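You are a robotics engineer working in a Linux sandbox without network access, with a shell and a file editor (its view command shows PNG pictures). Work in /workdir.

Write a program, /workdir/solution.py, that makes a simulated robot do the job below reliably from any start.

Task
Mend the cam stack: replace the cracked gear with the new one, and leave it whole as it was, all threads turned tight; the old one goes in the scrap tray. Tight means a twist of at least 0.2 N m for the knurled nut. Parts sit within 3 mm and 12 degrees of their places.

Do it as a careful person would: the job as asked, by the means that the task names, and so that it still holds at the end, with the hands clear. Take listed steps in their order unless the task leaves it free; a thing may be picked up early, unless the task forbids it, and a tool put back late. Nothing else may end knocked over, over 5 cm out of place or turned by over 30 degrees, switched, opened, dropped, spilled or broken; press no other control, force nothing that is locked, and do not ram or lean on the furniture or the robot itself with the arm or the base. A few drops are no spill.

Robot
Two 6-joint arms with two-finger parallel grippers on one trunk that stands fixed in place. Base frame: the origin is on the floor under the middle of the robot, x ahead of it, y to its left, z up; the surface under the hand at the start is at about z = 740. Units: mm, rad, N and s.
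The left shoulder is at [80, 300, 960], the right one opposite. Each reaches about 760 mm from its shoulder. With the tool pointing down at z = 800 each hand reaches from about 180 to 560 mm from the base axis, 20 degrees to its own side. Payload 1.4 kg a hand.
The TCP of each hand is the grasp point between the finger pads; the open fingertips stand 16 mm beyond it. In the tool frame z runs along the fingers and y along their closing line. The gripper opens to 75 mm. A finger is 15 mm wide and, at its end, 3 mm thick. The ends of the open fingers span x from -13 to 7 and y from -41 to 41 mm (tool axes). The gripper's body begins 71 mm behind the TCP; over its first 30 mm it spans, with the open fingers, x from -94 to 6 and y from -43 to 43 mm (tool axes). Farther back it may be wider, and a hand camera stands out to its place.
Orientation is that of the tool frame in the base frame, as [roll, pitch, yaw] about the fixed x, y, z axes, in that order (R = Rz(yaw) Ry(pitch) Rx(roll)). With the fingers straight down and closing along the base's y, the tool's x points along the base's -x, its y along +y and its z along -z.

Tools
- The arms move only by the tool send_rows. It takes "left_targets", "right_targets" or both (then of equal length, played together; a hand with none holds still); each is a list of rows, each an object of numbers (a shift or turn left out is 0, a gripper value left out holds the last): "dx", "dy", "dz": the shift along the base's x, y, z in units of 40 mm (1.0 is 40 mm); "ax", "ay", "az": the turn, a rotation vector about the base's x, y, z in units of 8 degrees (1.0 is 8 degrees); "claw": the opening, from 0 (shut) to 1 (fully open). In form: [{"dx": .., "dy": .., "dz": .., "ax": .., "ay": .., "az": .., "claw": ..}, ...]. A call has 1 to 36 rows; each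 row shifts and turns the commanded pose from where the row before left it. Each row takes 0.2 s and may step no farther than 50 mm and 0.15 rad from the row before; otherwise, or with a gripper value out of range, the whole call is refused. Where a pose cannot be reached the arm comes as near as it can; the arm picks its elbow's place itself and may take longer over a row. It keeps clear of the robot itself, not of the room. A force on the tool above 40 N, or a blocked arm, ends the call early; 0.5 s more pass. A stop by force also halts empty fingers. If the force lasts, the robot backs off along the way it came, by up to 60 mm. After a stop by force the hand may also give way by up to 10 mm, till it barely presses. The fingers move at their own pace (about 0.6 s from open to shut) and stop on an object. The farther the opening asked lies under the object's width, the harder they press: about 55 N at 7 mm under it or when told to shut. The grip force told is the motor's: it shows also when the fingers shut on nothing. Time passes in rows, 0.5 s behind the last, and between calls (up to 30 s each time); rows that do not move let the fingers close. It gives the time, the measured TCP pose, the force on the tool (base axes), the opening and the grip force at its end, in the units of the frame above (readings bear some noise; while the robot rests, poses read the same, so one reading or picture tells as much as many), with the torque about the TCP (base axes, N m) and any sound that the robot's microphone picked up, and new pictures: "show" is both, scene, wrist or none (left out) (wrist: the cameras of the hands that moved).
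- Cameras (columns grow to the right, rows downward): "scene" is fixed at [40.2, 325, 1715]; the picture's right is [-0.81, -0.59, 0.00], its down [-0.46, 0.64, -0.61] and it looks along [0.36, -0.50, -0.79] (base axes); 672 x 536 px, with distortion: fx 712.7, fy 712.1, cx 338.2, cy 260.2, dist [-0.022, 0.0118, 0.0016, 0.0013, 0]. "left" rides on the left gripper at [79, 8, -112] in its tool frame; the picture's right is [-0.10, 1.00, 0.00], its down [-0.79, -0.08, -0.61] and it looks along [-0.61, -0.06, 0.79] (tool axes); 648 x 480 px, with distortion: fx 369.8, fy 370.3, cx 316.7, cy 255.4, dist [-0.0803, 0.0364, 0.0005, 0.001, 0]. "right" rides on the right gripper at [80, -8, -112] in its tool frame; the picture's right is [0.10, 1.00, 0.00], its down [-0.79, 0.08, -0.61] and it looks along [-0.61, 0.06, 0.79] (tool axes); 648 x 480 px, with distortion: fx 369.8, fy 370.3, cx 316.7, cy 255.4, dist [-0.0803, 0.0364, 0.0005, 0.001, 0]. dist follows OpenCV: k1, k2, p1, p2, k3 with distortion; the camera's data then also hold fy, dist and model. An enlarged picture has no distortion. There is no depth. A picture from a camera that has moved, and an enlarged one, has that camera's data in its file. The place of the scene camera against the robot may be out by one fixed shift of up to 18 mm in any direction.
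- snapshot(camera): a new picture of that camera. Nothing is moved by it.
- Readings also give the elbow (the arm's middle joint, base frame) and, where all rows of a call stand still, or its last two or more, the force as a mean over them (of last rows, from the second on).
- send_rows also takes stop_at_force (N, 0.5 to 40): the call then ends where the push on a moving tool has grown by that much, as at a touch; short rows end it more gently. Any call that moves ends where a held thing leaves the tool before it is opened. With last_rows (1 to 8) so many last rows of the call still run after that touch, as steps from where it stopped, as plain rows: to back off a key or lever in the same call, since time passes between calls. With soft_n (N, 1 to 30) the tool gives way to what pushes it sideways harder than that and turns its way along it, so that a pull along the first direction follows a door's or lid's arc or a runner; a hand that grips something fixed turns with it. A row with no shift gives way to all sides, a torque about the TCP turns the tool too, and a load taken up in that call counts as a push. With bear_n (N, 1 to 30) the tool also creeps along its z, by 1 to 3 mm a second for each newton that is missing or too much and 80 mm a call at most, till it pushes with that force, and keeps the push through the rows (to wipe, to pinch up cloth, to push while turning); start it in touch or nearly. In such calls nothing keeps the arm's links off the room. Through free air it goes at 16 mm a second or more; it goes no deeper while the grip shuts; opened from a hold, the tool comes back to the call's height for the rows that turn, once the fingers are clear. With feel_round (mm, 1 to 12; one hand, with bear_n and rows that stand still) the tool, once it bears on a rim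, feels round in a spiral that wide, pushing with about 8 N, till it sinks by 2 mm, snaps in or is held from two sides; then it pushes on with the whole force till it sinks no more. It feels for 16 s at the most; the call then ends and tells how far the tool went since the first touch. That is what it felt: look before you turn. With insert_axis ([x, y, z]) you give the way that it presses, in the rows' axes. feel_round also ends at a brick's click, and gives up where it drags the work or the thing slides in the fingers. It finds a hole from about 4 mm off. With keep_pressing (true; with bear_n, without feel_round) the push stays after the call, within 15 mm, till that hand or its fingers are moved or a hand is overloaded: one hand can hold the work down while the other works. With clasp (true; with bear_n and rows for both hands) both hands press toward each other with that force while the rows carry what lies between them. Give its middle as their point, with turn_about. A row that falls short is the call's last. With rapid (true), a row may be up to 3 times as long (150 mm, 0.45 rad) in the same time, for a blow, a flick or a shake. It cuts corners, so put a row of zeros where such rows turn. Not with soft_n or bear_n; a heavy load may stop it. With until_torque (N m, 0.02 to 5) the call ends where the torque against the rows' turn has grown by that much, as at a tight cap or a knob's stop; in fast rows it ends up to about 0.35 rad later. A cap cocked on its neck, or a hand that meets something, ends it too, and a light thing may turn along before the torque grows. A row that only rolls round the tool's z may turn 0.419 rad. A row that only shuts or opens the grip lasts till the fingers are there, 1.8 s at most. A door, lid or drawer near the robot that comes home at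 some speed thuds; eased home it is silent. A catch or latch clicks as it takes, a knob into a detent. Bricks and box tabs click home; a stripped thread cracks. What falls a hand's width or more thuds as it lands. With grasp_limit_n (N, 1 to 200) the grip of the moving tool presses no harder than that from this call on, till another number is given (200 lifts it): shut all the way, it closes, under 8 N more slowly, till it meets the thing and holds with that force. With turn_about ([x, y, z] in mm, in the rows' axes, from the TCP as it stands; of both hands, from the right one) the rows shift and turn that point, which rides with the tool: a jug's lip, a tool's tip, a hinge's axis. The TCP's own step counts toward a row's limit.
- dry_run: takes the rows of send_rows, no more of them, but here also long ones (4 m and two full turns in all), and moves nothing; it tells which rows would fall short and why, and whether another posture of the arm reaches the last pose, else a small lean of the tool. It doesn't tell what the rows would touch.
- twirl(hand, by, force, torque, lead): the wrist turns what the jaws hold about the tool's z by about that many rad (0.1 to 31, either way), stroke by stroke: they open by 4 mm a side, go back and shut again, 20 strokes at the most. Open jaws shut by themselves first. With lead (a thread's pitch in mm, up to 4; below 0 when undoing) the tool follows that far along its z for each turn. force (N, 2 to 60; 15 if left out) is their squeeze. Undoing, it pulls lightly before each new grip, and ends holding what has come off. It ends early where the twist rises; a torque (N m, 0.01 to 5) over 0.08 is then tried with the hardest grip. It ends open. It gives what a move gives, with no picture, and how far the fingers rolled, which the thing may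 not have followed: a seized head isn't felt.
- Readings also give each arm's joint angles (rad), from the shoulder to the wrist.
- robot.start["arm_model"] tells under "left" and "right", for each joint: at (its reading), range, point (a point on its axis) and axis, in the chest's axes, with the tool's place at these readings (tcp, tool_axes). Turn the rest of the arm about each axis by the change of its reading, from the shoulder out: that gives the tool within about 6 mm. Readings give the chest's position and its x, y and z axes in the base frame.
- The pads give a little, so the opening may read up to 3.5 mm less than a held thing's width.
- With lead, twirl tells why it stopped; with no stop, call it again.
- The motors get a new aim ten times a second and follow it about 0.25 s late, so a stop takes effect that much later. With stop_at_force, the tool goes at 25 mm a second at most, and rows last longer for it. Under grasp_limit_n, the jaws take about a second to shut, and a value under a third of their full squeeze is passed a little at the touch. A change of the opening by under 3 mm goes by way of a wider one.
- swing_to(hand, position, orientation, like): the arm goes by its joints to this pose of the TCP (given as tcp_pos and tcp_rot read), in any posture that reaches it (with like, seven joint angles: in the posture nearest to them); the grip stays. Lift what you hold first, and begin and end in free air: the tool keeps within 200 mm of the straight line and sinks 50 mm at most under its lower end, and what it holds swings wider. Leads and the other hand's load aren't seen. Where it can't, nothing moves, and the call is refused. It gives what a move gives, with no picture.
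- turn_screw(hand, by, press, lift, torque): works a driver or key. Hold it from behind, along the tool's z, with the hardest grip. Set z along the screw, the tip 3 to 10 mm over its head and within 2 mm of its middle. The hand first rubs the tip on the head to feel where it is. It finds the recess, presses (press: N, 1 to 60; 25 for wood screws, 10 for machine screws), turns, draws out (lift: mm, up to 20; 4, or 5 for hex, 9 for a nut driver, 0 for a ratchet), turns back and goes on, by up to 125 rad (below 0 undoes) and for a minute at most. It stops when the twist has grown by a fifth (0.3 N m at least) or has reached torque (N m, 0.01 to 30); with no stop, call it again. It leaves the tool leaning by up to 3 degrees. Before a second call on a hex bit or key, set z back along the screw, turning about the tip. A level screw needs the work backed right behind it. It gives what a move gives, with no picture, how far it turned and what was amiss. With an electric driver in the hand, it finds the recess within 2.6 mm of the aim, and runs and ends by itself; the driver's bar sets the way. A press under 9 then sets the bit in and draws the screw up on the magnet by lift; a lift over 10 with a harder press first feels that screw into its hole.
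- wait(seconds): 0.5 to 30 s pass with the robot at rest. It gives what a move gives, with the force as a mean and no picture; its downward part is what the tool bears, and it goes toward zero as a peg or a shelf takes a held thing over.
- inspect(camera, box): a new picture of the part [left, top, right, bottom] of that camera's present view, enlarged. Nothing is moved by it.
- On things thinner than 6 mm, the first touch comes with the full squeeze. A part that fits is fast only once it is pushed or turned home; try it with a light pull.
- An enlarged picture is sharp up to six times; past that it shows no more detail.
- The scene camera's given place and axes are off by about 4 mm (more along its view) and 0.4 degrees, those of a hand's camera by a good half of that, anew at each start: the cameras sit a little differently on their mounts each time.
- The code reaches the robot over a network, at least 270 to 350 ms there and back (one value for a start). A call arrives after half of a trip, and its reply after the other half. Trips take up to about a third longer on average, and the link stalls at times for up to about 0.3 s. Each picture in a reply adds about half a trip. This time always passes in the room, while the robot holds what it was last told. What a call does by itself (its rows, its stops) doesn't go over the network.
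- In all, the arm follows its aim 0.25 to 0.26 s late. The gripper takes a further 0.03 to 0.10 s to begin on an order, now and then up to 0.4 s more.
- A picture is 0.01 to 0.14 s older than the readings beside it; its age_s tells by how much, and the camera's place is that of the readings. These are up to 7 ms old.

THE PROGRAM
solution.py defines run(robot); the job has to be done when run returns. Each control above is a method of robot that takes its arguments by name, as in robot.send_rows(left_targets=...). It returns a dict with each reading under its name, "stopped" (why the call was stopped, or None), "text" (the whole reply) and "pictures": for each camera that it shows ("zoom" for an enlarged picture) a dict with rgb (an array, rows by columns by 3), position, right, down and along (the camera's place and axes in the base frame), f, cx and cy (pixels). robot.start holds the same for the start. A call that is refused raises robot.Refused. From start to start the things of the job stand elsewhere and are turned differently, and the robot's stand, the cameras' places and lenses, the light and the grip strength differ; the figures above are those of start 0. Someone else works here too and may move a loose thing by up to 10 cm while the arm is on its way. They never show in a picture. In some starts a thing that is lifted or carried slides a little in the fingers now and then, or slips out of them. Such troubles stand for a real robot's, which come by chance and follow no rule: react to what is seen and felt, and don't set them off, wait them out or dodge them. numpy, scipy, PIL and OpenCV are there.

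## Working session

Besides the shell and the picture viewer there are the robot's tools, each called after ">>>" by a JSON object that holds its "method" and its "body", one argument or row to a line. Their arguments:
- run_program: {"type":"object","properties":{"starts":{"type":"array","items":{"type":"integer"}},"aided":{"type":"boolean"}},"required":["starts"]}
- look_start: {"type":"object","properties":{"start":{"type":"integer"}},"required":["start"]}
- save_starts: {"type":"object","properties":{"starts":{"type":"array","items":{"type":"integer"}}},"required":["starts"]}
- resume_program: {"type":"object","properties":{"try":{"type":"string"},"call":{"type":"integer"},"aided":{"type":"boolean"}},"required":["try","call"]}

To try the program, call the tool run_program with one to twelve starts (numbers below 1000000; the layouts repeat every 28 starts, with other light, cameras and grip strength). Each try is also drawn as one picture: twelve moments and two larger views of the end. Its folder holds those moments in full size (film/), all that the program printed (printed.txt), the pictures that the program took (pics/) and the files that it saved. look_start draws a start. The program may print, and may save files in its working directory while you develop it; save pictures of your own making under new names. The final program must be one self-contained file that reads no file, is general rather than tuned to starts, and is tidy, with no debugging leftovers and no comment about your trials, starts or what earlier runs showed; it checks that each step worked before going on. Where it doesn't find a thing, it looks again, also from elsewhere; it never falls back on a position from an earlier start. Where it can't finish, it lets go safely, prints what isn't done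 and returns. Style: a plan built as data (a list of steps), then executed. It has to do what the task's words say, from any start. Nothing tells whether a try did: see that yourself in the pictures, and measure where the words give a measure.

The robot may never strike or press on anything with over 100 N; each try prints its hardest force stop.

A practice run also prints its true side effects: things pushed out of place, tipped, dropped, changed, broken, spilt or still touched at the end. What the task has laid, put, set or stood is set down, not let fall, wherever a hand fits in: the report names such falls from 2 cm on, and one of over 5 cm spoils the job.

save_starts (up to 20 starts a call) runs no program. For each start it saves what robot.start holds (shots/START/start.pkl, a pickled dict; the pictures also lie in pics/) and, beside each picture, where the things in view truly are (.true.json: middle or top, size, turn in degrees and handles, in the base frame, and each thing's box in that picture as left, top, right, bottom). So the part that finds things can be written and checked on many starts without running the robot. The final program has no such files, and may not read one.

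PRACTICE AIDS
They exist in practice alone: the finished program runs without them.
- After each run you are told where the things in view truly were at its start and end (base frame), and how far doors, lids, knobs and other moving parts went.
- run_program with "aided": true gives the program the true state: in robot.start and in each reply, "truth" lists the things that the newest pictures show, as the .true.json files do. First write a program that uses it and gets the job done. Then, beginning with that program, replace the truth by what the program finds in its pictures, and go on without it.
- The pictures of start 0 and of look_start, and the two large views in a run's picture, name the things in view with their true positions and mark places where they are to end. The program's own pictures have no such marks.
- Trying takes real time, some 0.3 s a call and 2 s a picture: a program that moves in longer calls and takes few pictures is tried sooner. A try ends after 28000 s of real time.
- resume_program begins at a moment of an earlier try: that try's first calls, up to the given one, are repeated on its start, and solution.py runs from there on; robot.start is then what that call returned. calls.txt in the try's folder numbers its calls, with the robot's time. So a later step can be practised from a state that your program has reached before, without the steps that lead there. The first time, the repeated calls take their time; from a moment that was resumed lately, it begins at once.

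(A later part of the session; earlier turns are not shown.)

>>> {"method": "run_program", "body": {
  "starts": [215,212,103,99,211,228,229,230],
  "aided": true
}}

```text
start 215: the program ran to its end; ended at 973 s after 561 calls; force stops 0; side effects: none; picture: runs/038_start215/film.png
truly, at the start (base frame, mm): new gear middle [437.0, 25.0, 748.0], turned -55.0 degrees; pattern cam middle [514.0, -180.0, 795.0], turned -90.0 degrees; pattern cam middle [514.0, -181.0, 805.0], turned -90.0 degrees; pattern cam middle [514.0, -180.0, 815.0], turned -90.0 degrees; pattern cam middle [514.0, -180.0, 825.0], turned -90.0 degrees; pattern cam middle [514.0, -180.0, 835.0], turned -90.0 degrees; pattern cam middle [514.0, -181.0, 845.0], turned -90.0 degrees; pressure plate middle [514.0, -180.0, 854.0], turned -90.0 degrees; knurled nut middle [514.0, -180.0, 865.0], turned -90.0 degrees; cracked gear middle [514.0, -180.0, 782.0], turned -90.0 degrees; scrap top [583.0, 3.0, 744.0], turned -86.0 degrees; top end bell middle [499.0, 200.0, 764.0], turned -90.0 degrees; studded end bell middle [474.0, 515.0, 800.0], turned -90.0 degrees; thick washer middle [469.0, 93.0, 744.0], turned -90.0 degrees; thumb nut middle [599.0, 260.0, 747.0], turned -90.0 degrees; thick washer middle [524.0, 93.0, 744.0], turned -90.0 degrees
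truly, at the end (base frame, mm): new gear middle [437.0, 25.0, 748.0], turned -55.0 degrees; pattern cam middle [514.0, -180.0, 795.0], turned -89.0 degrees; pattern cam middle [514.0, -182.0, 805.0], turned -89.0 degrees; pattern cam middle [514.0, -180.0, 815.0], turned -89.0 degrees; pattern cam middle [514.0, -180.0, 825.0], turned -90.0 degrees; pattern cam middle [514.0, -180.0, 835.0], turned -90.0 degrees; pattern cam middle [514.0, -181.0, 845.0], turned -90.0 degrees; pressure plate middle [445.0, -340.0, 744.0], turned -87.0 degrees; knurled nut middle [458.0, -287.0, 747.0], turned -104.0 degrees; cracked gear middle [514.0, -180.0, 782.0], turned -89.0 degrees; scrap top [583.0, 3.0, 744.0], turned -86.0 degrees; top end bell middle [499.0, 200.0, 764.0], turned -90.0 degrees; studded end bell middle [474.0, 515.0, 800.0], turned -90.0 degrees; scrap tray middle [583.0, 3.0, 751.0], turned -86.0 degrees; thick washer middle [469.0, 93.0, 744.0], turned -90.0 degrees; thumb nut middle [599.0, 260.0, 747.0], turned -90.0 degrees
set the pressure plate aside: the fingers came to the wrong height on the pressure plate
set the pressure plate aside: the fingers came to the wrong height on the pressure plate
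FLIP orange cam [ -17. -109.  750.]
FLIP rel [ -89. -219.] [-136. -161.  745.] t0 | [-117.  -76.  745.] t0 | [ -85. -232.  763.] t90
FLIP rel [ -88. -218.] [-136. -162.  745.] t0 | [-117.  -76.  745.] t0 | [ -85. -214.  745.] t180
FLIP end [-136. -162.  745.] t0 | [-117.  -76.  745.] t0 | [ -85. -214.  745.] t180
right it: the orange cam is not where it seemed to be
TAKEN upturned True [-136. -162.  745.] t0 | [-117.  -76.  745.] t0 | [-151. -231.  745.] t180
FLIP orange cam [  -1. -160.  750.]
FLIP rel [ -90. -219.] [-134. -163.  745.] t0 | [-117.  -76.  745.] t0 | [ -79. -229.  761.] t90
FLIP rel [ -89. -220.] [-134. -163.  745.] t0 | [-117.  -76.  745.] t0 | [ -90. -221.  745.] t0
FLIP end [-134. -163.  745.] t0 | [-117.  -76.  745.] t0 | [ -90. -221.  745.] t0
TAKEN upturned False [-134. -163.  745.] t0 | [-117.  -76.  745.] t0 | [ -90. -221.  745.] t0
FLIP black cam [-117.  -76.  750.]
FLIP rel [-118.  -65.] [-134. -163.  745.] t0 | [-113.  -83.  763.] t90 | [   0. -162.  745.] t0
FLIP rel [-115.  -65.] [-134. -163.  745.] t0 | [-115.  -65.  745.] t180 | [   0. -162.  745.] t0
FLIP end [-134. -163.  745.] t0 | [-115.  -65.  745.] t180 | [   0. -162.  745.] t0
TAKEN upturned True [-134. -163.  745.] t0 | [-116.  -64.  745.] t180 | [   0. -162.  745.] t0
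FLIP black cam [-123.  -77.  750.]
FLIP end [-134. -163.  745.] t0 | [   0. -162.  745.] t0
right it: the black cam slipped from the fingers
TAKEN upturned False [-134. -163.  745.] t0 | [-109.  -27.  745.] t0 | [   0. -162.  745.] t0
FLIP green cam [-135. -161.  750.]
FLIP rel [-135. -150.] [-138. -190.  745.] t0 | [-119.  -76.  745.] t0 | [   0. -162.  745.] t0
FLIP end [-138. -190.  745.] t0 | [-119.  -77.  748.] t12 | [   0. -162.  745.] t0
flip: the green cam slipped from the fingers
TAKEN upturned False [-137. -192.  745.] t1 | [-119.  -78.  745.] t0 | [   0. -162.  745.] t0
UNDONE []
END t 973 wall 899

start 212: the program ran to its end; ended at 862 s after 465 calls; force stops 0; side effects: none; picture: runs/038_start212/film.png
truly, at the start (base frame, mm): new gear middle [408.0, 110.0, 748.0], turned 171.0 degrees; pattern cam middle [464.0, -80.0, 795.0], turned -90.0 degrees; pattern cam middle [464.0, -81.0, 805.0], turned -90.0 degrees; pattern cam middle [464.0, -80.0, 815.0], turned -90.0 degrees; pattern cam middle [464.0, -80.0, 825.0], turned -90.0 degrees; pattern cam middle [464.0, -80.0, 835.0], turned -90.0 degrees; pattern cam middle [464.0, -81.0, 845.0], turned -90.0 degrees; pressure plate middle [464.0, -80.0, 854.0], turned -90.0 degrees; knurled nut middle [464.0, -80.0, 865.0], turned -90.0 degrees; cracked gear middle [464.0, -80.0, 782.0], turned -90.0 degrees; scrap top [559.0, 43.0, 744.0], turned -107.0 degrees; top end bell middle [449.0, 300.0, 764.0], turned -90.0 degrees; thick washer middle [419.0, 193.0, 744.0], turned -90.0 degrees; thick washer middle [474.0, 193.0, 744.0], turned -90.0 degrees; thumb nut middle [549.0, 300.0, 747.0], turned -90.0 degrees; brush cartridge middle [549.0, 240.0, 750.0], turned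 -90.0 degrees
truly, at the end (base frame, mm): new gear middle [408.0, 110.0, 748.0], turned 171.0 degrees; pattern cam middle [464.0, -80.0, 795.0], turned -89.0 degrees; pattern cam middle [464.0, -82.0, 805.0], turned -89.0 degrees; pattern cam middle [464.0, -80.0, 815.0], turned -89.0 degrees; pattern cam middle [464.0, -80.0, 825.0], turned -90.0 degrees; pattern cam middle [464.0, -80.0, 835.0], turned -90.0 degrees; pattern cam middle [464.0, -80.0, 845.0], turned -89.0 degrees; pressure plate middle [346.0, -173.0, 744.0], turned -80.0 degrees; knurled nut middle [413.0, -186.0, 747.0], turned 175.0 degrees; cracked gear middle [464.0, -80.0, 782.0], turned -89.0 degrees; scrap top [559.0, 43.0, 744.0], turned -107.0 degrees; top end bell middle [449.0, 300.0, 764.0], turned -90.0 degrees; thick washer middle [419.0, 193.0, 744.0], turned -90.0 degrees; scrap tray middle [559.0, 43.0, 751.0], turned -107.0 degrees; thick washer middle [474.0, 193.0, 744.0], turned -90.0 degrees; thumb nut middle [549.0, 360.0, 747.0], turned -90.0 degrees
FLIP orange cam [ -51. -160.  750.]
FLIP end [  17. -127.  745.] t0 | [-118. -160.  745.] t0 | [-90. -54. 745.] t0
flip: the orange cam slipped from the fingers
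TAKEN upturned False [  17. -127.  745.] t0 | [-118. -160.  745.] t0 | [-90. -54. 745.] t0
FLIP black cam [-118. -160.  750.]
FLIP rel [-128. -155.] [  17. -127.  745.] t0 | [-113. -158.  762.] t90 | [ -50. -161.  745.] t0
FLIP rel [-126. -153.] [  17. -127.  745.] t0 | [-131. -152.  745.] t180 | [ -50. -161.  745.] t0
FLIP end [  17. -127.  745.] t0 | [-131. -152.  745.] t180 | [ -50. -161.  745.] t0
TAKEN upturned True [  17. -127.  745.] t0 | [-130. -152.  745.] t180 | [ -50. -161.  745.] t0
FLIP black cam [-120. -160.  747.]
FLIP rel [-127. -155.] [  17. -127.  745.] t0 | [-120. -170.  763.] t90 | [ -50. -161.  745.] t0
FLIP end [  17. -127.  745.] t0 | [-120. -168.  767.] t50 | [ -50. -161.  745.] t0
right it: the black cam slipped from the fingers
TAKEN upturned False [  17. -127.  745.] t0 | [-124. -173.  745.] t0 | [ -50. -161.  745.] t0
FLIP green cam [  17. -127.  750.]
FLIP rel [-126.  -16.] [-119.  -28.  763.] t90 | [-118. -159.  745.] t0 | [ -50. -161.  745.] t0
FLIP rel [-127.  -18.] [-129.  -16.  745.] t180 | [-118. -159.  745.] t0 | [ -50. -161.  745.] t0
FLIP end [-129.  -16.  745.] t180 | [-118. -159.  745.] t0 | [ -50. -161.  745.] t0
right it: the green cam is not where it seemed to be
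TAKEN upturned True [-129.  -16.  745.] t180 | [-118. -159.  745.] t0 | [ -50. -161.  745.] t0
FLIP green cam [  16. -126.  746.]
FLIP rel [ -55. -220.] [ -49. -232.  763.] t90 | [-117. -161.  745.] t0 | [ -50. -161.  745.] t0
FLIP end [ -55. -235.  766.] t50 | [-116. -161.  748.] t15 | [ -50. -161.  745.] t0
right it: the green cam slipped from the fingers
TAKEN upturned False [ -60. -236.  745.] t1 | [-117. -160.  745.] t0 | [ -50. -161.  745.] t0
UNDONE []
END t 861 wall 766

start 103: the program ran to its end; ended at 655 s after 371 calls; force stops 0; side effects: none; picture: runs/038_start103/film.png
truly, at the start (base frame, mm): new gear middle [437.0, 25.0, 748.0], turned -55.0 degrees; pattern cam middle [514.0, -180.0, 795.0], turned -90.0 degrees; pattern cam middle [514.0, -181.0, 805.0], turned -90.0 degrees; pattern cam middle [514.0, -180.0, 815.0], turned -90.0 degrees; pattern cam middle [514.0, -180.0, 825.0], turned -90.0 degrees; pattern cam middle [514.0, -180.0, 835.0], turned -90.0 degrees; pattern cam middle [514.0, -181.0, 845.0], turned -90.0 degrees; pressure plate middle [514.0, -180.0, 854.0], turned -90.0 degrees; knurled nut middle [514.0, -180.0, 865.0], turned -90.0 degrees; cracked gear middle [514.0, -180.0, 782.0], turned -90.0 degrees; scrap top [583.0, 3.0, 744.0], turned -86.0 degrees; top end bell middle [499.0, 200.0, 764.0], turned -90.0 degrees; thick washer middle [469.0, 93.0, 744.0], turned -90.0 degrees; studded end bell middle [474.0, 515.0, 800.0], turned -90.0 degrees; thumb nut middle [599.0, 260.0, 747.0], turned -90.0 degrees; thick washer middle [524.0, 93.0, 744.0], turned -90.0 degrees
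truly, at the end (base frame, mm): new gear middle [437.0, 25.0, 748.0], turned -55.0 degrees; pattern cam middle [514.0, -180.0, 795.0], turned -89.0 degrees; pattern cam middle [514.0, -182.0, 805.0], turned -89.0 degrees; pattern cam middle [514.0, -180.0, 815.0], turned -89.0 degrees; pattern cam middle [515.0, -180.0, 825.0], turned -90.0 degrees; pattern cam middle [514.0, -180.0, 835.0], turned -90.0 degrees; pattern cam middle [515.0, -181.0, 845.0], turned -90.0 degrees; pressure plate middle [445.0, -340.0, 744.0], turned -79.0 degrees; knurled nut middle [461.0, -284.0, 747.0], turned 143.0 degrees; cracked gear middle [514.0, -180.0, 782.0], turned -89.0 degrees; scrap top [583.0, 3.0, 744.0], turned -86.0 degrees; top end bell middle [499.0, 200.0, 764.0], turned -90.0 degrees; studded end bell middle [474.0, 515.0, 800.0], turned -90.0 degrees; scrap tray middle [583.0, 3.0, 751.0], turned -86.0 degrees; thick washer middle [469.0, 93.0, 744.0], turned -90.0 degrees; thumb nut middle [599.0, 260.0, 747.0], turned -90.0 degrees
FLIP orange cam [ -15. -108.  750.]
FLIP rel [ -91. -219.] [-136. -160.  745.] t0 | [-117.  -76.  745.] t0 | [ -48. -265.  745.] t0
FLIP end [-136. -160.  745.] t0 | [-117.  -76.  745.] t0 | [ -48. -265.  745.] t0
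flip: the orange cam slipped from the fingers
TAKEN upturned False [-136. -160.  745.] t0 | [-117.  -76.  745.] t0 | [ -48. -267.  745.] t1
FLIP black cam [-117.  -76.  750.]
FLIP end [-136. -160.  745.] t0 | [-116.  -95.  745.] t0 | [   1. -162.  745.] t0
flip: the black cam slipped from the fingers
TAKEN upturned False [-136. -160.  745.] t0 | [-116.  -95.  745.] t0 | [   1. -162.  745.] t0
FLIP green cam [-135. -160.  750.]
FLIP rel [-134. -150.] [-138. -193.  745.] t0 | [-117.  -75.  745.] t0 | [   1. -162.  745.] t0
FLIP end [-138. -193.  745.] t0 | [-117.  -76.  748.] t13 | [   1. -162.  745.] t0
flip: the green cam slipped from the fingers
TAKEN upturned False [-137. -194.  745.] t0 | [-116.  -78.  745.] t0 | [   1. -162.  745.] t0
UNDONE []
END t 655 wall 587

start 99: the program ran to its end; ended at 949 s after 539 calls; force stops 0; side effects: none; picture: runs/038_start99/film.png
truly, at the start (base frame, mm): new gear middle [438.0, -90.0, 748.0], turned 112.0 degrees; pattern cam middle [514.0, -180.0, 795.0], turned -90.0 degrees; pattern cam middle [514.0, -181.0, 805.0], turned -90.0 degrees; pattern cam middle [514.0, -180.0, 815.0], turned -90.0 degrees; pattern cam middle [514.0, -180.0, 825.0], turned -90.0 degrees; pattern cam middle [514.0, -180.0, 835.0], turned -90.0 degrees; pattern cam middle [514.0, -181.0, 845.0], turned -90.0 degrees; pressure plate middle [514.0, -180.0, 854.0], turned -90.0 degrees; knurled nut middle [514.0, -180.0, 865.0], turned -90.0 degrees; cracked gear middle [514.0, -180.0, 782.0], turned -90.0 degrees; scrap top [555.0, -33.0, 744.0], turned -78.0 degrees; top end bell middle [499.0, 200.0, 764.0], turned -90.0 degrees; thick washer middle [469.0, 93.0, 744.0], turned -90.0 degrees; studded end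 bell middle [474.0, 515.0, 800.0], turned -90.0 degrees; thumb nut middle [599.0, 260.0, 747.0], turned -90.0 degrees; thick washer middle [524.0, 93.0, 744.0], turned -90.0 degrees
truly, at the end (base frame, mm): new gear middle [438.0, -90.0, 748.0], turned 112.0 degrees; pattern cam middle [514.0, -180.0, 795.0], turned -89.0 degrees; pattern cam middle [514.0, -181.0, 805.0], turned -89.0 degrees; pattern cam middle [514.0, -180.0, 815.0], turned -89.0 degrees; pattern cam middle [514.0, -180.0, 825.0], turned -90.0 degrees; pattern cam middle [514.0, -180.0, 835.0], turned -90.0 degrees; pattern cam middle [514.0, -181.0, 845.0], turned -90.0 degrees; pressure plate middle [395.0, -273.0, 744.0], turned -80.0 degrees; knurled nut middle [448.0, -290.0, 747.0], turned -107.0 degrees; cracked gear middle [514.0, -180.0, 782.0], turned -89.0 degrees; scrap top [555.0, -33.0, 744.0], turned -78.0 degrees; scrap tray middle [555.0, -33.0, 751.0], turned -78.0 degrees; top end bell middle [499.0, 200.0, 764.0], turned -90.0 degrees; studded end bell middle [474.0, 515.0, 800.0], turned -90.0 degrees; thick washer middle [469.0, 93.0, 744.0], turned -90.0 degrees; thumb nut middle [599.0, 260.0, 747.0], turned -90.0 degrees
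set the nut aside: the knurled nut slipped from the fingers
set cam 4 aside: the green cam slipped from the fingers
FLIP orange cam [ -52. -160.  750.]
FLIP rel [-112.  -34.] [  16. -127.  745.] t0 | [-120. -161.  745.] t0 | [-118.  -29.  765.] t90
FLIP rel [-112.  -35.] [  16. -127.  745.] t0 | [-121. -161.  745.] t0 | [-110.  -42.  745.] t180
FLIP end [  16. -127.  745.] t0 | [-121. -161.  745.] t0 | [-110.  -42.  745.] t180
TAKEN upturned True [  16. -127.  745.] t0 | [-121. -161.  745.] t0 | [-107.  -42.  745.] t180
FLIP orange cam [ -52. -160.  750.]
FLIP rel [-111.  -34.] [  16. -127.  745.] t0 | [-121. -161.  745.] t0 | [-118.  -26.  764.] t90
FLIP rel [-113.  -35.] [  16. -127.  745.] t0 | [-122. -162.  745.] t0 | [-107.  -30.  745.] t0
FLIP end [  16. -127.  745.] t0 | [-122. -162.  745.] t0 | [-107.  -30.  745.] t0
TAKEN upturned False [  16. -127.  745.] t0 | [-122. -162.  745.] t0 | [-106.  -30.  745.] t1
FLIP black cam [-119. -160.  750.]
FLIP rel [-116. -152.] [  16. -127.  745.] t0 | [-109. -173.  762.] t90 | [ -52. -161.  745.] t0
FLIP end [  16. -127.  745.] t0 | [-115. -203.  745.] t0 | [ -52. -161.  745.] t0
flip: the black cam slipped from the fingers
TAKEN upturned False [  16. -127.  745.] t0 | [-115. -203.  745.] t0 | [ -52. -161.  745.] t0
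FLIP green cam [  16. -127.  750.]
FLIP rel [-124.  -16.] [-124.  -28.  763.] t90 | [-119. -160.  745.] t0 | [ -52. -161.  745.] t0
FLIP rel [-123.  -15.] [-123.  -18.  745.] t180 | [-119. -160.  745.] t0 | [ -52. -161.  745.] t0
FLIP end [-123.  -18.  745.] t180 | [-119. -160.  745.] t0 | [ -52. -161.  745.] t0
right it: the green cam is not where it seemed to be
TAKEN upturned True [-122.  -18.  745.] t180 | [-119. -160.  745.] t0 | [ -52. -161.  745.] t0
FLIP green cam [  15. -126.  747.]
FLIP rel [-122.  -14.] [-121.  -27.  763.] t90 | [-119. -160.  745.] t0 | [ -52. -161.  745.] t0
FLIP rel [-123.  -16.] [-126.  -18.  745.] t0 | [-119. -160.  745.] t0 | [ -52. -161.  745.] t0
FLIP end [-126.  -18.  745.] t0 | [-119. -160.  745.] t0 | [ -52. -161.  745.] t0
TAKEN upturned False [-126.  -18.  745.] t1 | [-119. -160.  745.] t0 | [ -52. -161.  745.] t0
UNDONE []
END t 949 wall 895

start 211: the program ran to its end; ended at 1460 s after 850 calls; force stops 0; side effects: none; picture: runs/038_start211/film.png
truly, at the start (base frame, mm): new gear middle [438.0, -90.0, 748.0], turned 112.0 degrees; pattern cam middle [514.0, -180.0, 795.0], turned -90.0 degrees; pattern cam middle [514.0, -181.0, 805.0], turned -90.0 degrees; pattern cam middle [514.0, -180.0, 815.0], turned -90.0 degrees; pattern cam middle [514.0, -180.0, 825.0], turned -90.0 degrees; pattern cam middle [514.0, -180.0, 835.0], turned -90.0 degrees; pattern cam middle [514.0, -181.0, 845.0], turned -90.0 degrees; pressure plate middle [514.0, -180.0, 854.0], turned -90.0 degrees; knurled nut middle [514.0, -180.0, 865.0], turned -90.0 degrees; cracked gear middle [514.0, -180.0, 782.0], turned -90.0 degrees; scrap top [555.0, -33.0, 744.0], turned -78.0 degrees; top end bell middle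 [499.0, 200.0, 764.0], turned -90.0 degrees; thick washer middle [469.0, 93.0, 744.0], turned -90.0 degrees; studded end bell middle [474.0, 515.0, 800.0], turned -90.0 degrees; thumb nut middle [599.0, 260.0, 747.0], turned -90.0 degrees; thick washer middle [524.0, 93.0, 744.0], turned -90.0 degrees
truly, at the end (base frame, mm): new gear middle [438.0, -90.0, 748.0], turned 112.0 degrees; pattern cam middle [514.0, -180.0, 795.0], turned -89.0 degrees; pattern cam middle [514.0, -181.0, 805.0], turned -89.0 degrees; pattern cam middle [514.0, -180.0, 815.0], turned -89.0 degrees; pattern cam middle [514.0, -180.0, 825.0], turned -90.0 degrees; pattern cam middle [514.0, -180.0, 835.0], turned -90.0 degrees; pattern cam middle [394.0, -438.0, 763.0], turned -124.0 degrees; pressure plate middle [444.0, -339.0, 744.0], turned -80.0 degrees; knurled nut middle [463.0, -289.0, 747.0], turned 149.0 degrees; cracked gear middle [514.0, -180.0, 782.0], turned -89.0 degrees; scrap top [555.0, -33.0, 744.0], turned -78.0 degrees; scrap tray middle [555.0, -33.0, 751.0], turned -78.0 degrees; top end bell middle [499.0, 200.0, 764.0], turned -90.0 degrees; studded end bell middle [474.0, 515.0, 800.0], turned -90.0 degrees; thick washer middle [469.0, 93.0, 744.0], turned -90.0 degrees; thumb nut middle [599.0, 260.0, 747.0], turned -90.0 degrees
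61.  745.] t0 | [-119.  -75.  745.] t0 | [ -78. -229.  763.] t90
FLIP end [-137. -162.  745.] t0 | [-119.  -75.  745.] t0 | [ -74. -261.  745.] t180
right it: the orange cam slipped from the fingers
TAKEN upturned True [-138. -163.  745.] t0 | [-119.  -75.  745.] t0 | [ -75. -260.  745.] t180
FLIP orange cam [   1. -160.  750.]
FLIP rel [ -87. -218.] [-138. -163.  745.] t0 | [-119.  -75.  745.] t0 | [ -79. -233.  763.] t90
FLIP end [-138. -163.  745.] t0 | [-119.  -75.  745.] t0 | [-100. -243.  763.] t90
right it: the orange cam slipped from the fingers
right it: the orange cam is nowhere to be seen
right it: the orange cam is nowhere to be seen
right it: the orange cam is nowhere to be seen
right it: the orange cam is nowhere to be seen
right it: the orange cam is nowhere to be seen
right it: the orange cam is nowhere to be seen
FLIP black cam [-120.  -75.  750.]
FLIP rel [-116.  -65.] [-140. -165.  745.] t0 | [-110.  -83.  763.] t89 | [-120. -258.  763.] t90
FLIP end [-140. -165.  745.] t0 | [-125. -126.  748.] t13 | [-120. -258.  763.] t90
flip: the black cam slipped from the fingers
TAKEN upturned False [-140. -165.  745.] t1 | [-125. -126.  748.] t13 | [-120. -258.  763.] t90
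FLIP green cam [-136. -160.  750.]
FLIP rel [-135. -132.] [-136. -144.  764.] t90 | [-119.  -74.  745.] t0 | [-120. -258.  763.] t90
FLIP rel [-133. -133.] [-135. -142.  745.] t180 | [-119.  -74.  745.] t0 | [-120. -258.  763.] t90
FLIP end [-135. -142.  745.] t180 | [-119.  -74.  745.] t0 | [-120. -258.  763.] t90
right it: the green cam is not where it seemed to be
TAKEN upturned True [-135. -142.  745.] t180 | [-119.  -74.  745.] t0 | [-120. -258.  763.] t90
FLIP green cam [-138. -145.  750.]
FLIP rel [-133. -133.] [-139. -146.  763.] t90 | [-119.  -74.  745.] t0 | [-120. -258.  763.] t90
FLIP rel [-133. -133.] [-131. -128.  745.] t0 | [-119.  -74.  745.] t0 | [-120. -258.  763.] t90
FLIP end [-131. -128.  745.] t0 | [-119.  -74.  745.] t0 | [-120. -258.  763.] t90
TAKEN upturned False [-132. -128.  745.] t0 | [-119.  -74.  745.] t0 | [-120. -258.  763.] t90
fit cam 6: the orange cam is nowhere to be seen
fit cam 6: the orange cam is nowhere to be seen
fit cam 6: the orange cam is nowhere to be seen
fit cam 6: the orange cam is nowhere to be seen
fit cam 6: the orange cam is nowhere to be seen
fit cam 6: the orange cam is nowhere to be seen
fit cam 6: the orange cam is nowhere to be seen
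fit cam 6: the orange cam is nowhere to be seen
UNDONE ['fit cam 6']
END t 1460 wall 1501

start 228: the program ran to its end; ended at 1662 s after 957 calls; force stops 0; side effects: none; picture: runs/038_start228/film.png
truly, at the start (base frame, mm): new gear middle [402.0, 39.0, 748.0], turned 121.0 degrees; pattern cam middle [464.0, -80.0, 795.0], turned -90.0 degrees; pattern cam middle [464.0, -81.0, 805.0], turned -90.0 degrees; pattern cam middle [464.0, -80.0, 815.0], turned -90.0 degrees; pattern cam middle [464.0, -80.0, 825.0], turned -90.0 degrees; pattern cam middle [464.0, -80.0, 835.0], turned -90.0 degrees; pattern cam middle [464.0, -81.0, 845.0], turned -90.0 degrees; pressure plate middle [464.0, -80.0, 854.0], turned -90.0 degrees; knurled nut middle [464.0, -80.0, 865.0], turned -90.0 degrees; cracked gear middle [464.0, -80.0, 782.0], turned -90.0 degrees; scrap top [577.0, 101.0, 744.0], turned -83.0 degrees; top end bell middle [449.0, 300.0, 764.0], turned -90.0 degrees; thick washer middle [419.0, 193.0, 744.0], turned -90.0 degrees; thick washer middle [474.0, 193.0, 744.0], turned -90.0 degrees; thumb nut middle [549.0, 300.0, 747.0], turned -90.0 degrees; brush cartridge middle [549.0, 240.0, 750.0], turned -90.0 degrees
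truly, at the end (base frame, mm): new gear middle [402.0, 39.0, 748.0], turned 121.0 degrees; pattern cam middle [464.0, -80.0, 795.0], turned -89.0 degrees; pattern cam middle [464.0, -82.0, 805.0], turned -89.0 degrees; pattern cam middle [464.0, -80.0, 815.0], turned -89.0 degrees; pattern cam middle [387.0, -321.0, 745.0], turned 102.0 degrees; pattern cam middle [362.0, -241.0, 745.0], turned -91.0 degrees; pattern cam middle [348.0, -173.0, 745.0], turned -88.0 degrees; pressure plate middle [420.0, -168.0, 744.0], turned -82.0 degrees; knurled nut middle [397.0, -188.0, 747.0], turned 172.0 degrees; cracked gear middle [464.0, -80.0, 782.0], turned -89.0 degrees; scrap top [577.0, 101.0, 744.0], turned -83.0 degrees; top end bell middle [449.0, 300.0, 764.0], turned -90.0 degrees; thick washer middle [419.0, 193.0, 744.0], turned -90.0 degrees; thick washer middle [474.0, 193.0, 744.0], turned -90.0 degrees; thumb nut middle [549.0, 360.0, 747.0], turned -90.0 degrees; thumb nut middle [549.0, 300.0, 747.0], turned -90.0 degrees
102. -161.  745.] t0 | [-116.  -93.  745.] t0
right it: the green cam slipped from the fingers
right it: the green cam is not where it seemed to be
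TAKEN upturned True [ -85. -249.  745.] t180 | [-102. -161.  745.] t0 | [-116.  -93.  745.] t0
FLIP green cam [ -33. -177.  750.]
FLIP rel [ -61. -220.] [ -84. -244.  745.] t180 | [-102. -161.  745.] t0 | [-116.  -93.  745.] t0
FLIP end [ -84. -244.  745.] t180 | [-102. -161.  745.] t0 | [-116.  -93.  745.] t0
right it: the green cam slipped from the fingers
FLIP green cam [ -35. -175.  747.]
FLIP rel [ -61. -220.] [ -75. -242.  745.] t180 | [-102. -161.  745.] t0 | [-116.  -93.  745.] t0
FLIP end [ -75. -242.  745.] t180 | [-102. -161.  745.] t0 | [-116.  -93.  745.] t0
fit cam 4: the green cam slipped from the fingers
FLIP green cam [ -34. -177.  747.]
FLIP rel [ -62. -221.] [ -87. -250.  745.] t180 | [-102. -161.  745.] t0 | [-116.  -93.  745.] t0
FLIP end [ -87. -250.  745.] t180 | [-102. -161.  745.] t0 | [-116.  -93.  745.] t0
fit cam 4: the green cam slipped from the fingers
fit cam 4: the green cam is not where it seemed to be
FLIP green cam [ -36. -176.  748.]
FLIP rel [ -63. -221.] [ -90. -246.  745.] t180 | [-102. -161.  745.] t0 | [-116.  -93.  745.] t0
FLIP end [ -90. -246.  745.] t180 | [-102. -161.  745.] t0 | [-116.  -93.  745.] t0
fit cam 4: the green cam slipped from the fingers
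FLIP green cam [ -35. -178.  748.]
FLIP rel [ -62. -220.] [ -87. -247.  745.] t180 | [-102. -161.  745.] t0 | [-116.  -93.  745.] t0
FLIP end [ -87. -247.  745.] t180 | [-102. -161.  745.] t0 | [-116.  -93.  745.] t0
fit cam 4: the green cam slipped from the fingers
FLIP green cam [ -35. -176.  748.]
FLIP rel [ -60. -220.] [ -79. -243.  745.] t180 | [-102. -161.  745.] t0 | [-116.  -93.  745.] t0
FLIP end [ -79. -243.  745.] t180 | [-102. -161.  745.] t0 | [-116.  -93.  745.] t0
fit cam 4: the green cam slipped from the fingers
FLIP green cam [ -35. -176.  748.]
FLIP rel [ -62. -220.] [ -76. -237.  745.] t180 | [-102. -161.  745.] t0 | [-116.  -93.  745.] t0
FLIP end [ -76. -237.  745.] t180 | [-102. -161.  745.] t0 | [-116.  -93.  745.] t0
fit cam 4: the green cam slipped from the fingers
FLIP green cam [ -36. -177.  748.]
FLIP rel [ -63. -220.] [ -77. -241.  745.] t180 | [-102. -161.  745.] t0 | [-116.  -93.  745.] t0
FLIP end [ -77. -241.  745.] t180 | [-102. -161.  745.] t0 | [-116.  -93.  745.] t0
fit cam 4: the green cam slipped from the fingers
UNDONE ['fit cam 4', 'fit cam 5', 'fit cam 6']
END t 1662 wall 1624

start 229: the program ran to its end; ended at 1292 s after 723 calls; force stops 0; side effects: none; picture: runs/038_start229/film.png
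truly, at the start (base frame, mm): new gear middle [316.0, 49.0, 748.0], turned 124.0 degrees; pattern cam middle [464.0, -80.0, 795.0], turned -90.0 degrees; pattern cam middle [464.0, -81.0, 805.0], turned -90.0 degrees; pattern cam middle [464.0, -80.0, 815.0], turned -90.0 degrees; pattern cam middle [464.0, -80.0, 825.0], turned -90.0 degrees; pattern cam middle [464.0, -80.0, 835.0], turned -90.0 degrees; pattern cam middle [464.0, -81.0, 845.0], turned -90.0 degrees; pressure plate middle [464.0, -80.0, 854.0], turned -90.0 degrees; knurled nut middle [464.0, -80.0, 865.0], turned -90.0 degrees; cracked gear middle [464.0, -80.0, 782.0], turned -90.0 degrees; scrap top [532.0, 90.0, 744.0], turned -116.0 degrees; top end bell middle [449.0, 300.0, 764.0], turned -90.0 degrees; thick washer middle [419.0, 193.0, 744.0], turned -90.0 degrees; thick washer middle [474.0, 193.0, 744.0], turned -90.0 degrees; thumb nut middle [549.0, 300.0, 747.0], turned -90.0 degrees; brush cartridge middle [549.0, 240.0, 750.0], turned -90.0 degrees
truly, at the end (base frame, mm): new gear middle [316.0, 49.0, 748.0], turned 124.0 degrees; pattern cam middle [464.0, -80.0, 795.0], turned -89.0 degrees; pattern cam middle [464.0, -82.0, 805.0], turned -89.0 degrees; pattern cam middle [464.0, -80.0, 815.0], turned -89.0 degrees; pattern cam middle [464.0, -80.0, 825.0], turned -90.0 degrees; pattern cam middle [464.0, -80.0, 835.0], turned -90.0 degrees; pattern cam middle [464.0, -81.0, 845.0], turned -90.0 degrees; pressure plate middle [330.0, -187.0, 744.0], turned -72.0 degrees; knurled nut middle [376.0, -192.0, 747.0], turned -54.0 degrees; cracked gear middle [464.0, -80.0, 782.0], turned -89.0 degrees; scrap top [532.0, 90.0, 744.0], turned -116.0 degrees; top end bell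 middle [449.0, 300.0, 764.0], turned -90.0 degrees; thick washer middle [419.0, 193.0, 744.0], turned -90.0 degrees; thick washer middle [474.0, 193.0, 744.0], turned -90.0 degrees; thumb nut middle [549.0, 360.0, 747.0], turned -90.0 degrees; scrap tray middle [532.0, 90.0, 751.0], turned -116.0 degrees
161.  745.] t180
FLIP orange cam [ -52. -160.  750.]
FLIP end [  16. -127.  745.] t0 | [-120. -161.  745.] t0 | [ -51. -161.  745.] t180
right it: the orange cam slipped from the fingers
TAKEN upturned True [  16. -127.  745.] t0 | [-120. -161.  745.] t0 | [ -51. -162.  746.] t180
FLIP orange cam [ -51. -160.  750.]
FLIP end [  16. -127.  745.] t0 | [-120. -161.  745.] t0 | [ -51. -169.  745.] t180
right it: the orange cam slipped from the fingers
TAKEN upturned True [  16. -127.  745.] t0 | [-120. -161.  745.] t0 | [ -50. -171.  745.] t180
FLIP orange cam [ -50. -161.  750.]
FLIP end [  16. -127.  745.] t0 | [-120. -161.  745.] t0 | [ -49. -160.  745.] t180
right it: the orange cam slipped from the fingers
TAKEN upturned True [  16. -127.  745.] t0 | [-120. -161.  745.] t0 | [ -50. -161.  745.] t180
FLIP orange cam [ -49. -160.  750.]
FLIP end [  16. -127.  745.] t0 | [-120. -161.  745.] t0 | [ -48. -159.  745.] t180
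right it: the orange cam slipped from the fingers
TAKEN upturned True [  16. -127.  745.] t0 | [-120. -161.  745.] t0 | [ -48. -160.  745.] t180
FLIP orange cam [ -51. -161.  750.]
FLIP end [  16. -127.  745.] t0 | [-120. -161.  745.] t0 | [ -50. -160.  745.] t180
right it: the orange cam slipped from the fingers
TAKEN upturned True [  16. -127.  745.] t0 | [-120. -161.  745.] t0 | [ -51. -162.  745.] t180
FLIP orange cam [ -51. -160.  750.]
FLIP end [  16. -127.  745.] t0 | [-120. -161.  745.] t0 | [ -49. -160.  745.] t180
right it: the orange cam slipped from the fingers
FLIP black cam [-120. -160.  750.]
FLIP end [  16. -127.  745.] t0 | [-120. -161.  745.] t0 | [ -49. -160.  745.] t180
flip: the black cam slipped from the fingers
TAKEN upturned False [  16. -127.  745.] t0 | [-119. -160.  745.] t0 | [ -49. -160.  745.] t180
FLIP green cam [  17. -127.  750.]
FLIP rel [ -21. -133.] [  -6. -144.  764.] t90 | [-102. -159.  745.] t0 | [ -51. -160.  745.] t180
FLIP end [  19. -175.  745.] t0 | [-102. -159.  745.] t0 | [ -45. -154.  745.] t180
flip: the green cam slipped from the fingers
TAKEN upturned False [  20. -175.  745.] t1 | [-109. -160.  745.] t0 | [ -67. -171.  745.] t180
FLIP orange cam [ -51. -161.  750.]
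FLIP end [ -52. -164.  745.] t180
fit cam 6: the orange cam slipped from the fingers
FLIP orange cam [ -50. -160.  750.]
FLIP end [ -50. -161.  745.] t180
fit cam 6: the orange cam slipped from the fingers
FLIP orange cam [ -52. -160.  750.]
FLIP end
fit cam 6: the orange cam slipped from the fingers
UNDONE []
END t 1292 wall 1257

start 230: the program ran to its end; ended at 694 s after 391 calls; force stops 0; side effects: none; picture: runs/038_start230/film.png
truly, at the start (base frame, mm): new gear middle [366.0, 8.0, 748.0], turned -87.0 degrees; pattern cam middle [464.0, -80.0, 795.0], turned -90.0 degrees; pattern cam middle [464.0, -81.0, 805.0], turned -90.0 degrees; pattern cam middle [464.0, -80.0, 815.0], turned -90.0 degrees; pattern cam middle [464.0, -80.0, 825.0], turned -90.0 degrees; pattern cam middle [464.0, -80.0, 835.0], turned -90.0 degrees; pattern cam middle [464.0, -81.0, 845.0], turned -90.0 degrees; pressure plate middle [464.0, -80.0, 854.0], turned -90.0 degrees; knurled nut middle [464.0, -80.0, 865.0], turned -90.0 degrees; cracked gear middle [464.0, -80.0, 782.0], turned -90.0 degrees; scrap top [590.0, 5.0, 744.0], turned -63.0 degrees; top end bell middle [449.0, 300.0, 764.0], turned -90.0 degrees; thick washer middle [419.0, 193.0, 744.0], turned -90.0 degrees; thick washer middle [474.0, 193.0, 744.0], turned -90.0 degrees; thumb nut middle [549.0, 300.0, 747.0], turned -90.0 degrees; brush cartridge middle [549.0, 240.0, 750.0], turned -90.0 degrees
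truly, at the end (base frame, mm): new gear middle [366.0, 8.0, 748.0], turned -87.0 degrees; pattern cam middle [464.0, -80.0, 795.0], turned -89.0 degrees; pattern cam middle [464.0, -81.0, 805.0], turned -89.0 degrees; pattern cam middle [464.0, -80.0, 815.0], turned -89.0 degrees; pattern cam middle [464.0, -79.0, 825.0], turned -90.0 degrees; pattern cam middle [464.0, -79.0, 835.0], turned -90.0 degrees; pattern cam middle [464.0, -80.0, 845.0], turned -90.0 degrees; pressure plate middle [345.0, -172.0, 744.0], turned -80.0 degrees; knurled nut middle [391.0, -188.0, 747.0], turned -142.0 degrees; cracked gear middle [464.0, -80.0, 782.0], turned -89.0 degrees; scrap top [590.0, 5.0, 744.0], turned -63.0 degrees; top end bell middle [449.0, 300.0, 764.0], turned -90.0 degrees; thick washer middle [419.0, 193.0, 744.0], turned -90.0 degrees; thick washer middle [474.0, 193.0, 744.0], turned -90.0 degrees; scrap tray middle [590.0, 5.0, 751.0], turned -63.0 degrees; thumb nut middle [549.0, 360.0, 747.0], turned -90.0 degrees
FLIP orange cam [ -51. -159.  750.]
FLIP end [  19. -125.  745.] t0 | [-118. -160.  745.] t0 | [ -36. -246.  745.] t0
flip: the orange cam slipped from the fingers
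TAKEN upturned False [  19. -125.  745.] t0 | [-118. -160.  745.] t0 | [ -37. -247.  745.] t0
FLIP black cam [-118. -160.  750.]
FLIP end [  19. -125.  745.] t0 | [-118. -160.  745.] t0 | [ -50. -161.  745.] t0
flip: there is no room to turn the black cam over
TAKEN upturned False [  19. -125.  745.] t0 | [-118. -160.  745.] t0 | [ -50. -161.  745.] t0
FLIP green cam [  19. -125.  750.]
FLIP rel [ -77. -220.] [ -85. -225.  763.] t90 | [-119. -160.  745.] t0 | [ -50. -161.  745.] t0
FLIP rel [ -79. -221.] [ -79. -228.  745.] t180 | [-119. -160.  745.] t0 | [ -50. -161.  745.] t0
FLIP end [ -79. -228.  745.] t180 | [-119. -160.  745.] t0 | [ -50. -161.  745.] t0
TAKEN upturned True [ -80. -228.  745.] t180 | [-119. -160.  745.] t0 | [ -50. -161.  745.] t0
FLIP green cam [  14. -126.  747.]
FLIP rel [ -78. -220.] [ -83. -229.  763.] t90 | [-119. -160.  745.] t0 | [ -50. -161.  745.] t0
FLIP rel [ -79. -220.] [ -76. -221.  745.] t0 | [-119. -160.  745.] t0 | [ -50. -161.  745.] t0
FLIP end [ -76. -221.  745.] t0 | [-119. -160.  745.] t0 | [ -50. -161.  745.] t0
TAKEN upturned False [ -75. -221.  745.] t0 | [-119. -160.  745.] t0 | [ -50. -161.  745.] t0
UNDONE []
END t 694 wall 632
```

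```bash
cd /workdir; grep -ah "ARROW" runs/038_start*/out.txt | awk '{t=$NF; k=(t>90)?"down":"up"; print k, $2}' | sort -k1,1 -k2,2n | awk '{a[$1]=a[$1]" "$2} END{for(k in a) print k, a[k]}' | cut -c1-1500; echo; grep -a -n -A12 "^FLIP orange" runs/038_start229/out.txt | sed -n 1,75p | cut -c1-200
```

```text
down  0.00 0.00 0.00 0.00 0.00 0.00 0.00 0.00 0.00 0.00 0.00 0.00 0.00 0.00 0.00 0.00 0.01 0.01 0.01 0.01 0.01 0.01 0.01 0.01 0.01 0.01 0.01 0.01 0.01 0.01 0.01 0.01 0.01 0.01 0.01 0.01 0.01 0.01 0.01 0.01 0.01 0.01 0.01 0.01 0.01 0.01 0.01 0.02 0.02 0.02 0.02 0.02 0.02 0.02 0.02 0.02 0.02 0.02 0.02 0.02 0.02 0.02 0.02 0.02 0.02 0.02 0.02 0.02 0.02 0.02 0.02 0.02 0.03 0.03 0.03 0.03 0.03 0.03 0.03 0.03 0.03 0.03 0.03 0.03 0.03 0.04 0.04 0.04 0.04 0.04 0.04 0.04 0.04 0.04 0.04 0.04 0.05 0.05 0.05 0.05 0.05 0.05 0.05 0.06 0.06 0.06 0.06 0.06 0.06 0.07 0.07 0.08 0.09 0.09 0.10 0.10 0.10 0.11 0.11 0.11 0.11 0.12 0.12 0.13 0.13 0.13 0.14 0.14 0.15 0.33 0.33
up  0.47 0.47 0.53 0.54 0.56 0.57 0.57 0.59 0.59 0.59 0.60 0.62 0.74 0.96 0.97 0.97 0.98 0.98 0.99 1.00 1.00 1.01 1.03 1.04 1.05 1.16 1.32 1.48 1.51 1.51 1.52 1.52 1.53 1.53 1.53 1.54 1.54 1.54 1.54 1.54 1.55 1.55 1.59

311:FLIP orange cam [ -51. -161.  750.]
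312-  169 t311 send n13   -> tip [ -47.4 -156.3  788.2] h 24.4 lean 44.6 lead [ 1.1 -1.6  1.5] gap 62.3 F [ 2.  0. -1.] Mz -0.02 
313-  170 t312 send n2   -> tip [ -47.  -158.9  777.9] h 25.4 lean 44.9 lead [-0.1 -1.2 -1.5] gap 62.3 F [-0.  0.  2.] Mz 0.00 
314-  171 t314 send n6   -> tip [ -45.1 -159.9  744.3] h 24.9 lean 44.9 lead [-1.2 -0.5 -2. ] gap 62.3 F [2. 0. 1.] Mz 0.01 
315-  172 t316 send n2   -> tip [ -45.8 -159.1  743.1] h 24.7 lean 44.9 lead [-1.6  0.2 -1.3] gap 62.3 F [ 0. -1.  0.] Mz -0.03 
316-  173 t318 send n3 claw 0 {'grasp_limit_n': 35} -> tip [ -43.5 -158.9  744. ] h 25.1 lean 45.0 lead [-1.7  0.2 -0.4] gap 44.2 F [1. 0. 1.] Mz 0.01 
317-  174 t323 send n23   -> tip [-119.   -25.9  825.6] h 139.4 lean 41.5 lead [0.2 0.4 0.1] gap 44.2 F [-0. -2.  1.] Mz -0.02 
318-  175 t325 send n4   -> tip [-120.4  -25.6  772.7] h 140.4 lean 42.1 lead [ 0.2 -0.5 -1.2] gap 44.1 F [ 1. -1.  1.] Mz -0.01 
319-  176 t326 send n3   -> tip [-118.6  -23.7  757.8] h 139.9 lean 41.9 lead [ 0.5  0.2 -1. ] gap 44.1 F [-2. -4.  1.] Mz -0.02 
320-  177 t328 send n2 claw 63  -> tip [-118.5  -23.7  758.5] h 139.8 lean 42.2 lead [ 0.8 -0.4 -1.5] gap 63.0 F [ 0. -1.  0.] Mz 0.02 
321-  178 look
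322-FLIP rel [-127.  -16.] [  16. -127.  745.] t0 | [-120. -161.  745.] t0 | [-112.  -21.  763.] t90
323-  179 t330 send n7   -> tip [-124.2  -23.5  753.3] h 140.2 lean 0.5 lead [1.5 0.8 1.6] gap 63.0 F [-1. -0. -0.] Mz 0.01 
--
400:FLIP orange cam [ -50. -160.  750.]
401-  224 t408 send n10   -> tip [ -45. -157.  789.] h 29.4 lean 44.2 lead [-0.2 -0.1  0.6] gap 62.6 F [ 1. -0.  2.] Mz -0.01 
402-  225 t409 send n2   -> tip [ -46.3 -157.6  777.2] h 30.4 lean 44.9 lead [-1.2  0.1 -1.5] gap 62.6 F [ 1. -1. -0.] Mz 0.02 
403-  226 t411 send n5   -> tip [ -46.4 -157.9  743.7] h 29.8 lean 44.9 lead [-0.4  0.8 -1. ] gap 62.6 F [-0.  0.  0.] Mz -0.03 
404-  227 t412 send n2   -> tip [ -43.1 -157.6  744.8] h 29.5 lean 45.3 lead [ 0.4  0.5 -0.8] gap 62.6 F [-1.  0.  1.] Mz -0.03 
405-  228 t413 send n2   -> tip [ -44.8 -158.   744. ] h 29.8 lean 45.1 lead [-1.7  0.6 -0.2] gap 62.6 F [ 0. -0. -1.] Mz -0.03 
406-  229 t416 send n3 claw 0 {'grasp_limit_n': 35} -> tip [ -44.1 -157.5  744.4] h 29.7 lean 45.1 lead [-0.7  0.1 -0.3] gap 0.0 F [-1.  1.  0.] Mz 0.00 
407-  230 t422 send n24   -> tip [-118.1  -25.6  825.7] h 139.3 lean 41.9 lead [-0.6  0.1  0.2] gap 0.0 F [ 0. -2.  1.] Mz -0.02 
408-  231 look
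409-FLIP end [  16. -127.  745.] t0 | [-120. -161.  745.] t0 | [ -57. -173.  745.] t180
410-right it: the orange cam slipped from the fingers
411-  232 t424 send n2 claw 68  -> tip [-118.3  -24.9  825.7] h 139.4 lean 42.0 lead [-0.4 -0.3 -0.1] gap 68.0 F [ 1.  0. -1.] Mz 0.00 
412-  233 look
--
486:FLIP orange cam [ -50. -160.  750.]
487-  270 t500 send n10   -> tip [ -44.7 -156.6  789.2] h 24.9 lean 44.6 lead [-0.7 -0.8  0.8] gap 62.5 F [ 1.  0. -2.] Mz -0.05 
488-  271 t501 send n2   -> tip [ -46.5 -157.2  777.3] h 25.0 lean 44.6 lead [-1.6 -1.5 -1.7] gap 62.5 F [1. 1. 1.] Mz -0.02 
489-  272 t502 send n5   -> tip [ -46.3 -158.6  744.6] h 24.8 lean 45.0 lead [-1.  -0.8 -2. ] gap 62.5 F [0. 0. 0.] Mz -0.03 
490-  273 t504 send n2   -> tip [ -44.7 -159.3  744.3] h 24.9 lean 45.2 lead [ 0.8  0.2 -1.2] gap 62.5 F [-0. -1.  1.] Mz 0.01 
491-  274 t505 send n2   -> tip [ -43.6 -158.8  744.8] h 25.0 lean 45.3 lead [-0.5  0.1 -1. ] gap 62.5 F [-1. -0. -0.] Mz 0.05 
492-  275 t508 send n3 claw 0 {'grasp_limit_n': 35} -> tip [ -43.3 -158.4  745. ] h 25.0 lean 45.4 lead [-0.7 -0.4 -0.5] gap 0.0 F [1. 0. 0.] Mz -0.04 
493-  276 t514 send n23   -> tip [-118.4  -26.   825.8] h 139.3 lean 41.6 lead [-0.8  1.  -0. ] gap 0.0 F [-1. -2.  0.] Mz -0.03 
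494-  277 look
495-FLIP end [  16. -127.  745.] t0 | [-120. -161.  745.] t0 | [ -49. -161.  745.] t180
496-right it: the orange cam slipped from the fingers
497-  278 t516 send n2 claw 68  -> tip [-118.4  -25.1  826.7] h 139.8 lean 41.9 lead [-0.9  0.6 -0.9] gap 68.5 F [-0. -2.  0.] Mz -0.02 
498-  279 look
--
547:FLIP orange cam [ -52. -160.  750.]
548-  304 t564 send n12   -> tip [ -48.1 -156.1  789.9] h 24.7 lean 44.7 lead [ 0.8 -1.5  0.3] gap 62.7 F [ 2.  2. -2.] Mz -0.05 
549-  305 t565 send n2   -> tip [ -48.9 -159.1  776.4] h 24.8 lean 44.8 lead [-0.  -0.6 -1.5] gap 62.7 F [-0.  0.  1.] Mz -0.03 
550-  306 t567 send n5   -> tip [ -46.6 -159.6  744. ] h 24.9 lean 44.6 lead [-1.   0.8 -1.6] gap 62.7 F [-0. -0.  1.] Mz 0.01 
551-  307 t568 send n2   -> tip [ -46.4 -159.3  744.3] h 25.1 lean 45.2 lead [-2.   1.7 -1.9] gap 62.7 F [ 2.  0. -1.] Mz -0.03 
552-  308 t570 send n2   -> tip [ -47.4 -158.3  743.8] h 25.0 lean 45.1 lead [-1.3  0.7 -0.4] gap 62.7 F [ 0. -0. -1.] Mz -0.01 
553-  309 t573 send n3 claw 0 {'grasp_limit_n': 35} -> tip [ -46.3 -157.9  744.4] h 25.0 lean 45.1 lead [-0.7 -0.  -0.2] gap 0.0 F [ 2. -1. -2.] Mz 0.03 
554-  310 t578 send n23   -> tip [-118.8  -24.7  826.3] h 139.4 lean 41.9 lead [-0.4 -0.1 -0.4] gap 0.0 F [ 0. -0.  1.] Mz 0.00 
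555-  311 look
556-FLIP end [  16. -127.  745.] t0 | [-120. -161.  745.] t0 | [ -51. -161.  745.] t180
557-right it: the orange cam slipped from the fingers
558-  312 t580 send n2 claw 68  -> tip [-118.4  -24.2  827.1] h 139.7 lean 42.0 lead [-0.9 -0.2 -1.1] gap 68.5 F [-1.  0. -0.] Mz -0.02 
559-  313 look
--
602:FLIP orange cam [ -51. -160.  750.]
603-  336 t620 send n14   -> tip [ -47.5 -154.7  788.4] h 44.4 lean 44.4 lead [ 0.6 -0.9  1.6] gap 62.8 F [ 1. -0. -1.] Mz -0.02 
604-  337 t621 send n2   -> tip [ -47.1 -154.6  778.1] h 45.1 lean 45.1 lead [-1.5 -1.5 -1.6] gap 62.8 F [ 1. -1. -1.] Mz -0.01 
605-  338 t623 send n6   -> tip [ -48.  -156.9  743.9] h 44.9 lean 44.8 lead [-0.8 -0.7 -1.3] gap 62.8 F [-1.  1.  2.] Mz 0.02 
606-  339 t624 send n2   -> tip [ -47.5 -155.9  744.3] h 45.0 lean 45.0 lead [-0.6 -0.3 -1.7] gap 62.8 F [ 0. -1.  2.] Mz 0.02 
607-  340 t628 send n3 claw 0 {'grasp_limit_n': 35} -> tip [ -44.9 -155.8  745.3] h 45.0 lean 45.3 lead [-1.4 -0.4 -0.5] gap 0.0 F [-0.  0.  0.] Mz 0.01 
608-  341 t633 send n23   -> tip [-119.   -25.7  824.7] h 138.9 lean 41.9 lead [-0.1  0.6  0.9] gap 0.0 F [ 0. -1. -0.] Mz 0.00 
609-  342 look
610-FLIP end [  16. -127.  745.] t0 | [-120. -161.  745.] t0 | [ -51. -169.  745.] t180
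611-right it: the orange cam slipped from the fingers
612-  343 t635 send n2 claw 68  -> tip [-118.9  -25.2  825.3] h 139.3 lean 42.0 lead [-0.2  0.1  0.2] gap 68.1 F [ 0. -1.  0.] Mz -0.01 
613-  344 look
614-       learn base y [-0.2 -0.1  0.7] [-0.2 -0.4] n 105 share 0.83 tip moved [ 0.1  0.1 -0.2] 
--
656:FLIP orange cam [ -50. -161.  750.]
657-  367 t675 send n12   -> tip [ -45.4 -158.   788.7] h 24.5 lean 44.4 lead [ 0.5 -0.5  1.3] gap 62.7 F [-1.  1.  0.] Mz -0.02 
658-  368 t676 send n2   -> tip [ -45.9 -158.1  778.8] h 25.0 lean 44.8 lead [-1.  -0.8 -2.5] gap 62.7 F [0. 0. 1.] Mz -0.05 
659-  369 t678 send n6   -> tip [ -45.5 -159.4  742.9] h 25.1 lean 45.1 lead [-1.4 -0.  -1.4] gap 62.7 F [-1.  0.  1.] Mz 0.02 
660-  370 t679 send n2   -> tip [ -43.6 -159.2  745. ] h 25.1 lean 45.2 lead [1.4 1.2 2.5] gap 62.7 F [-0.  0. -2.] Mz -0.03 
```

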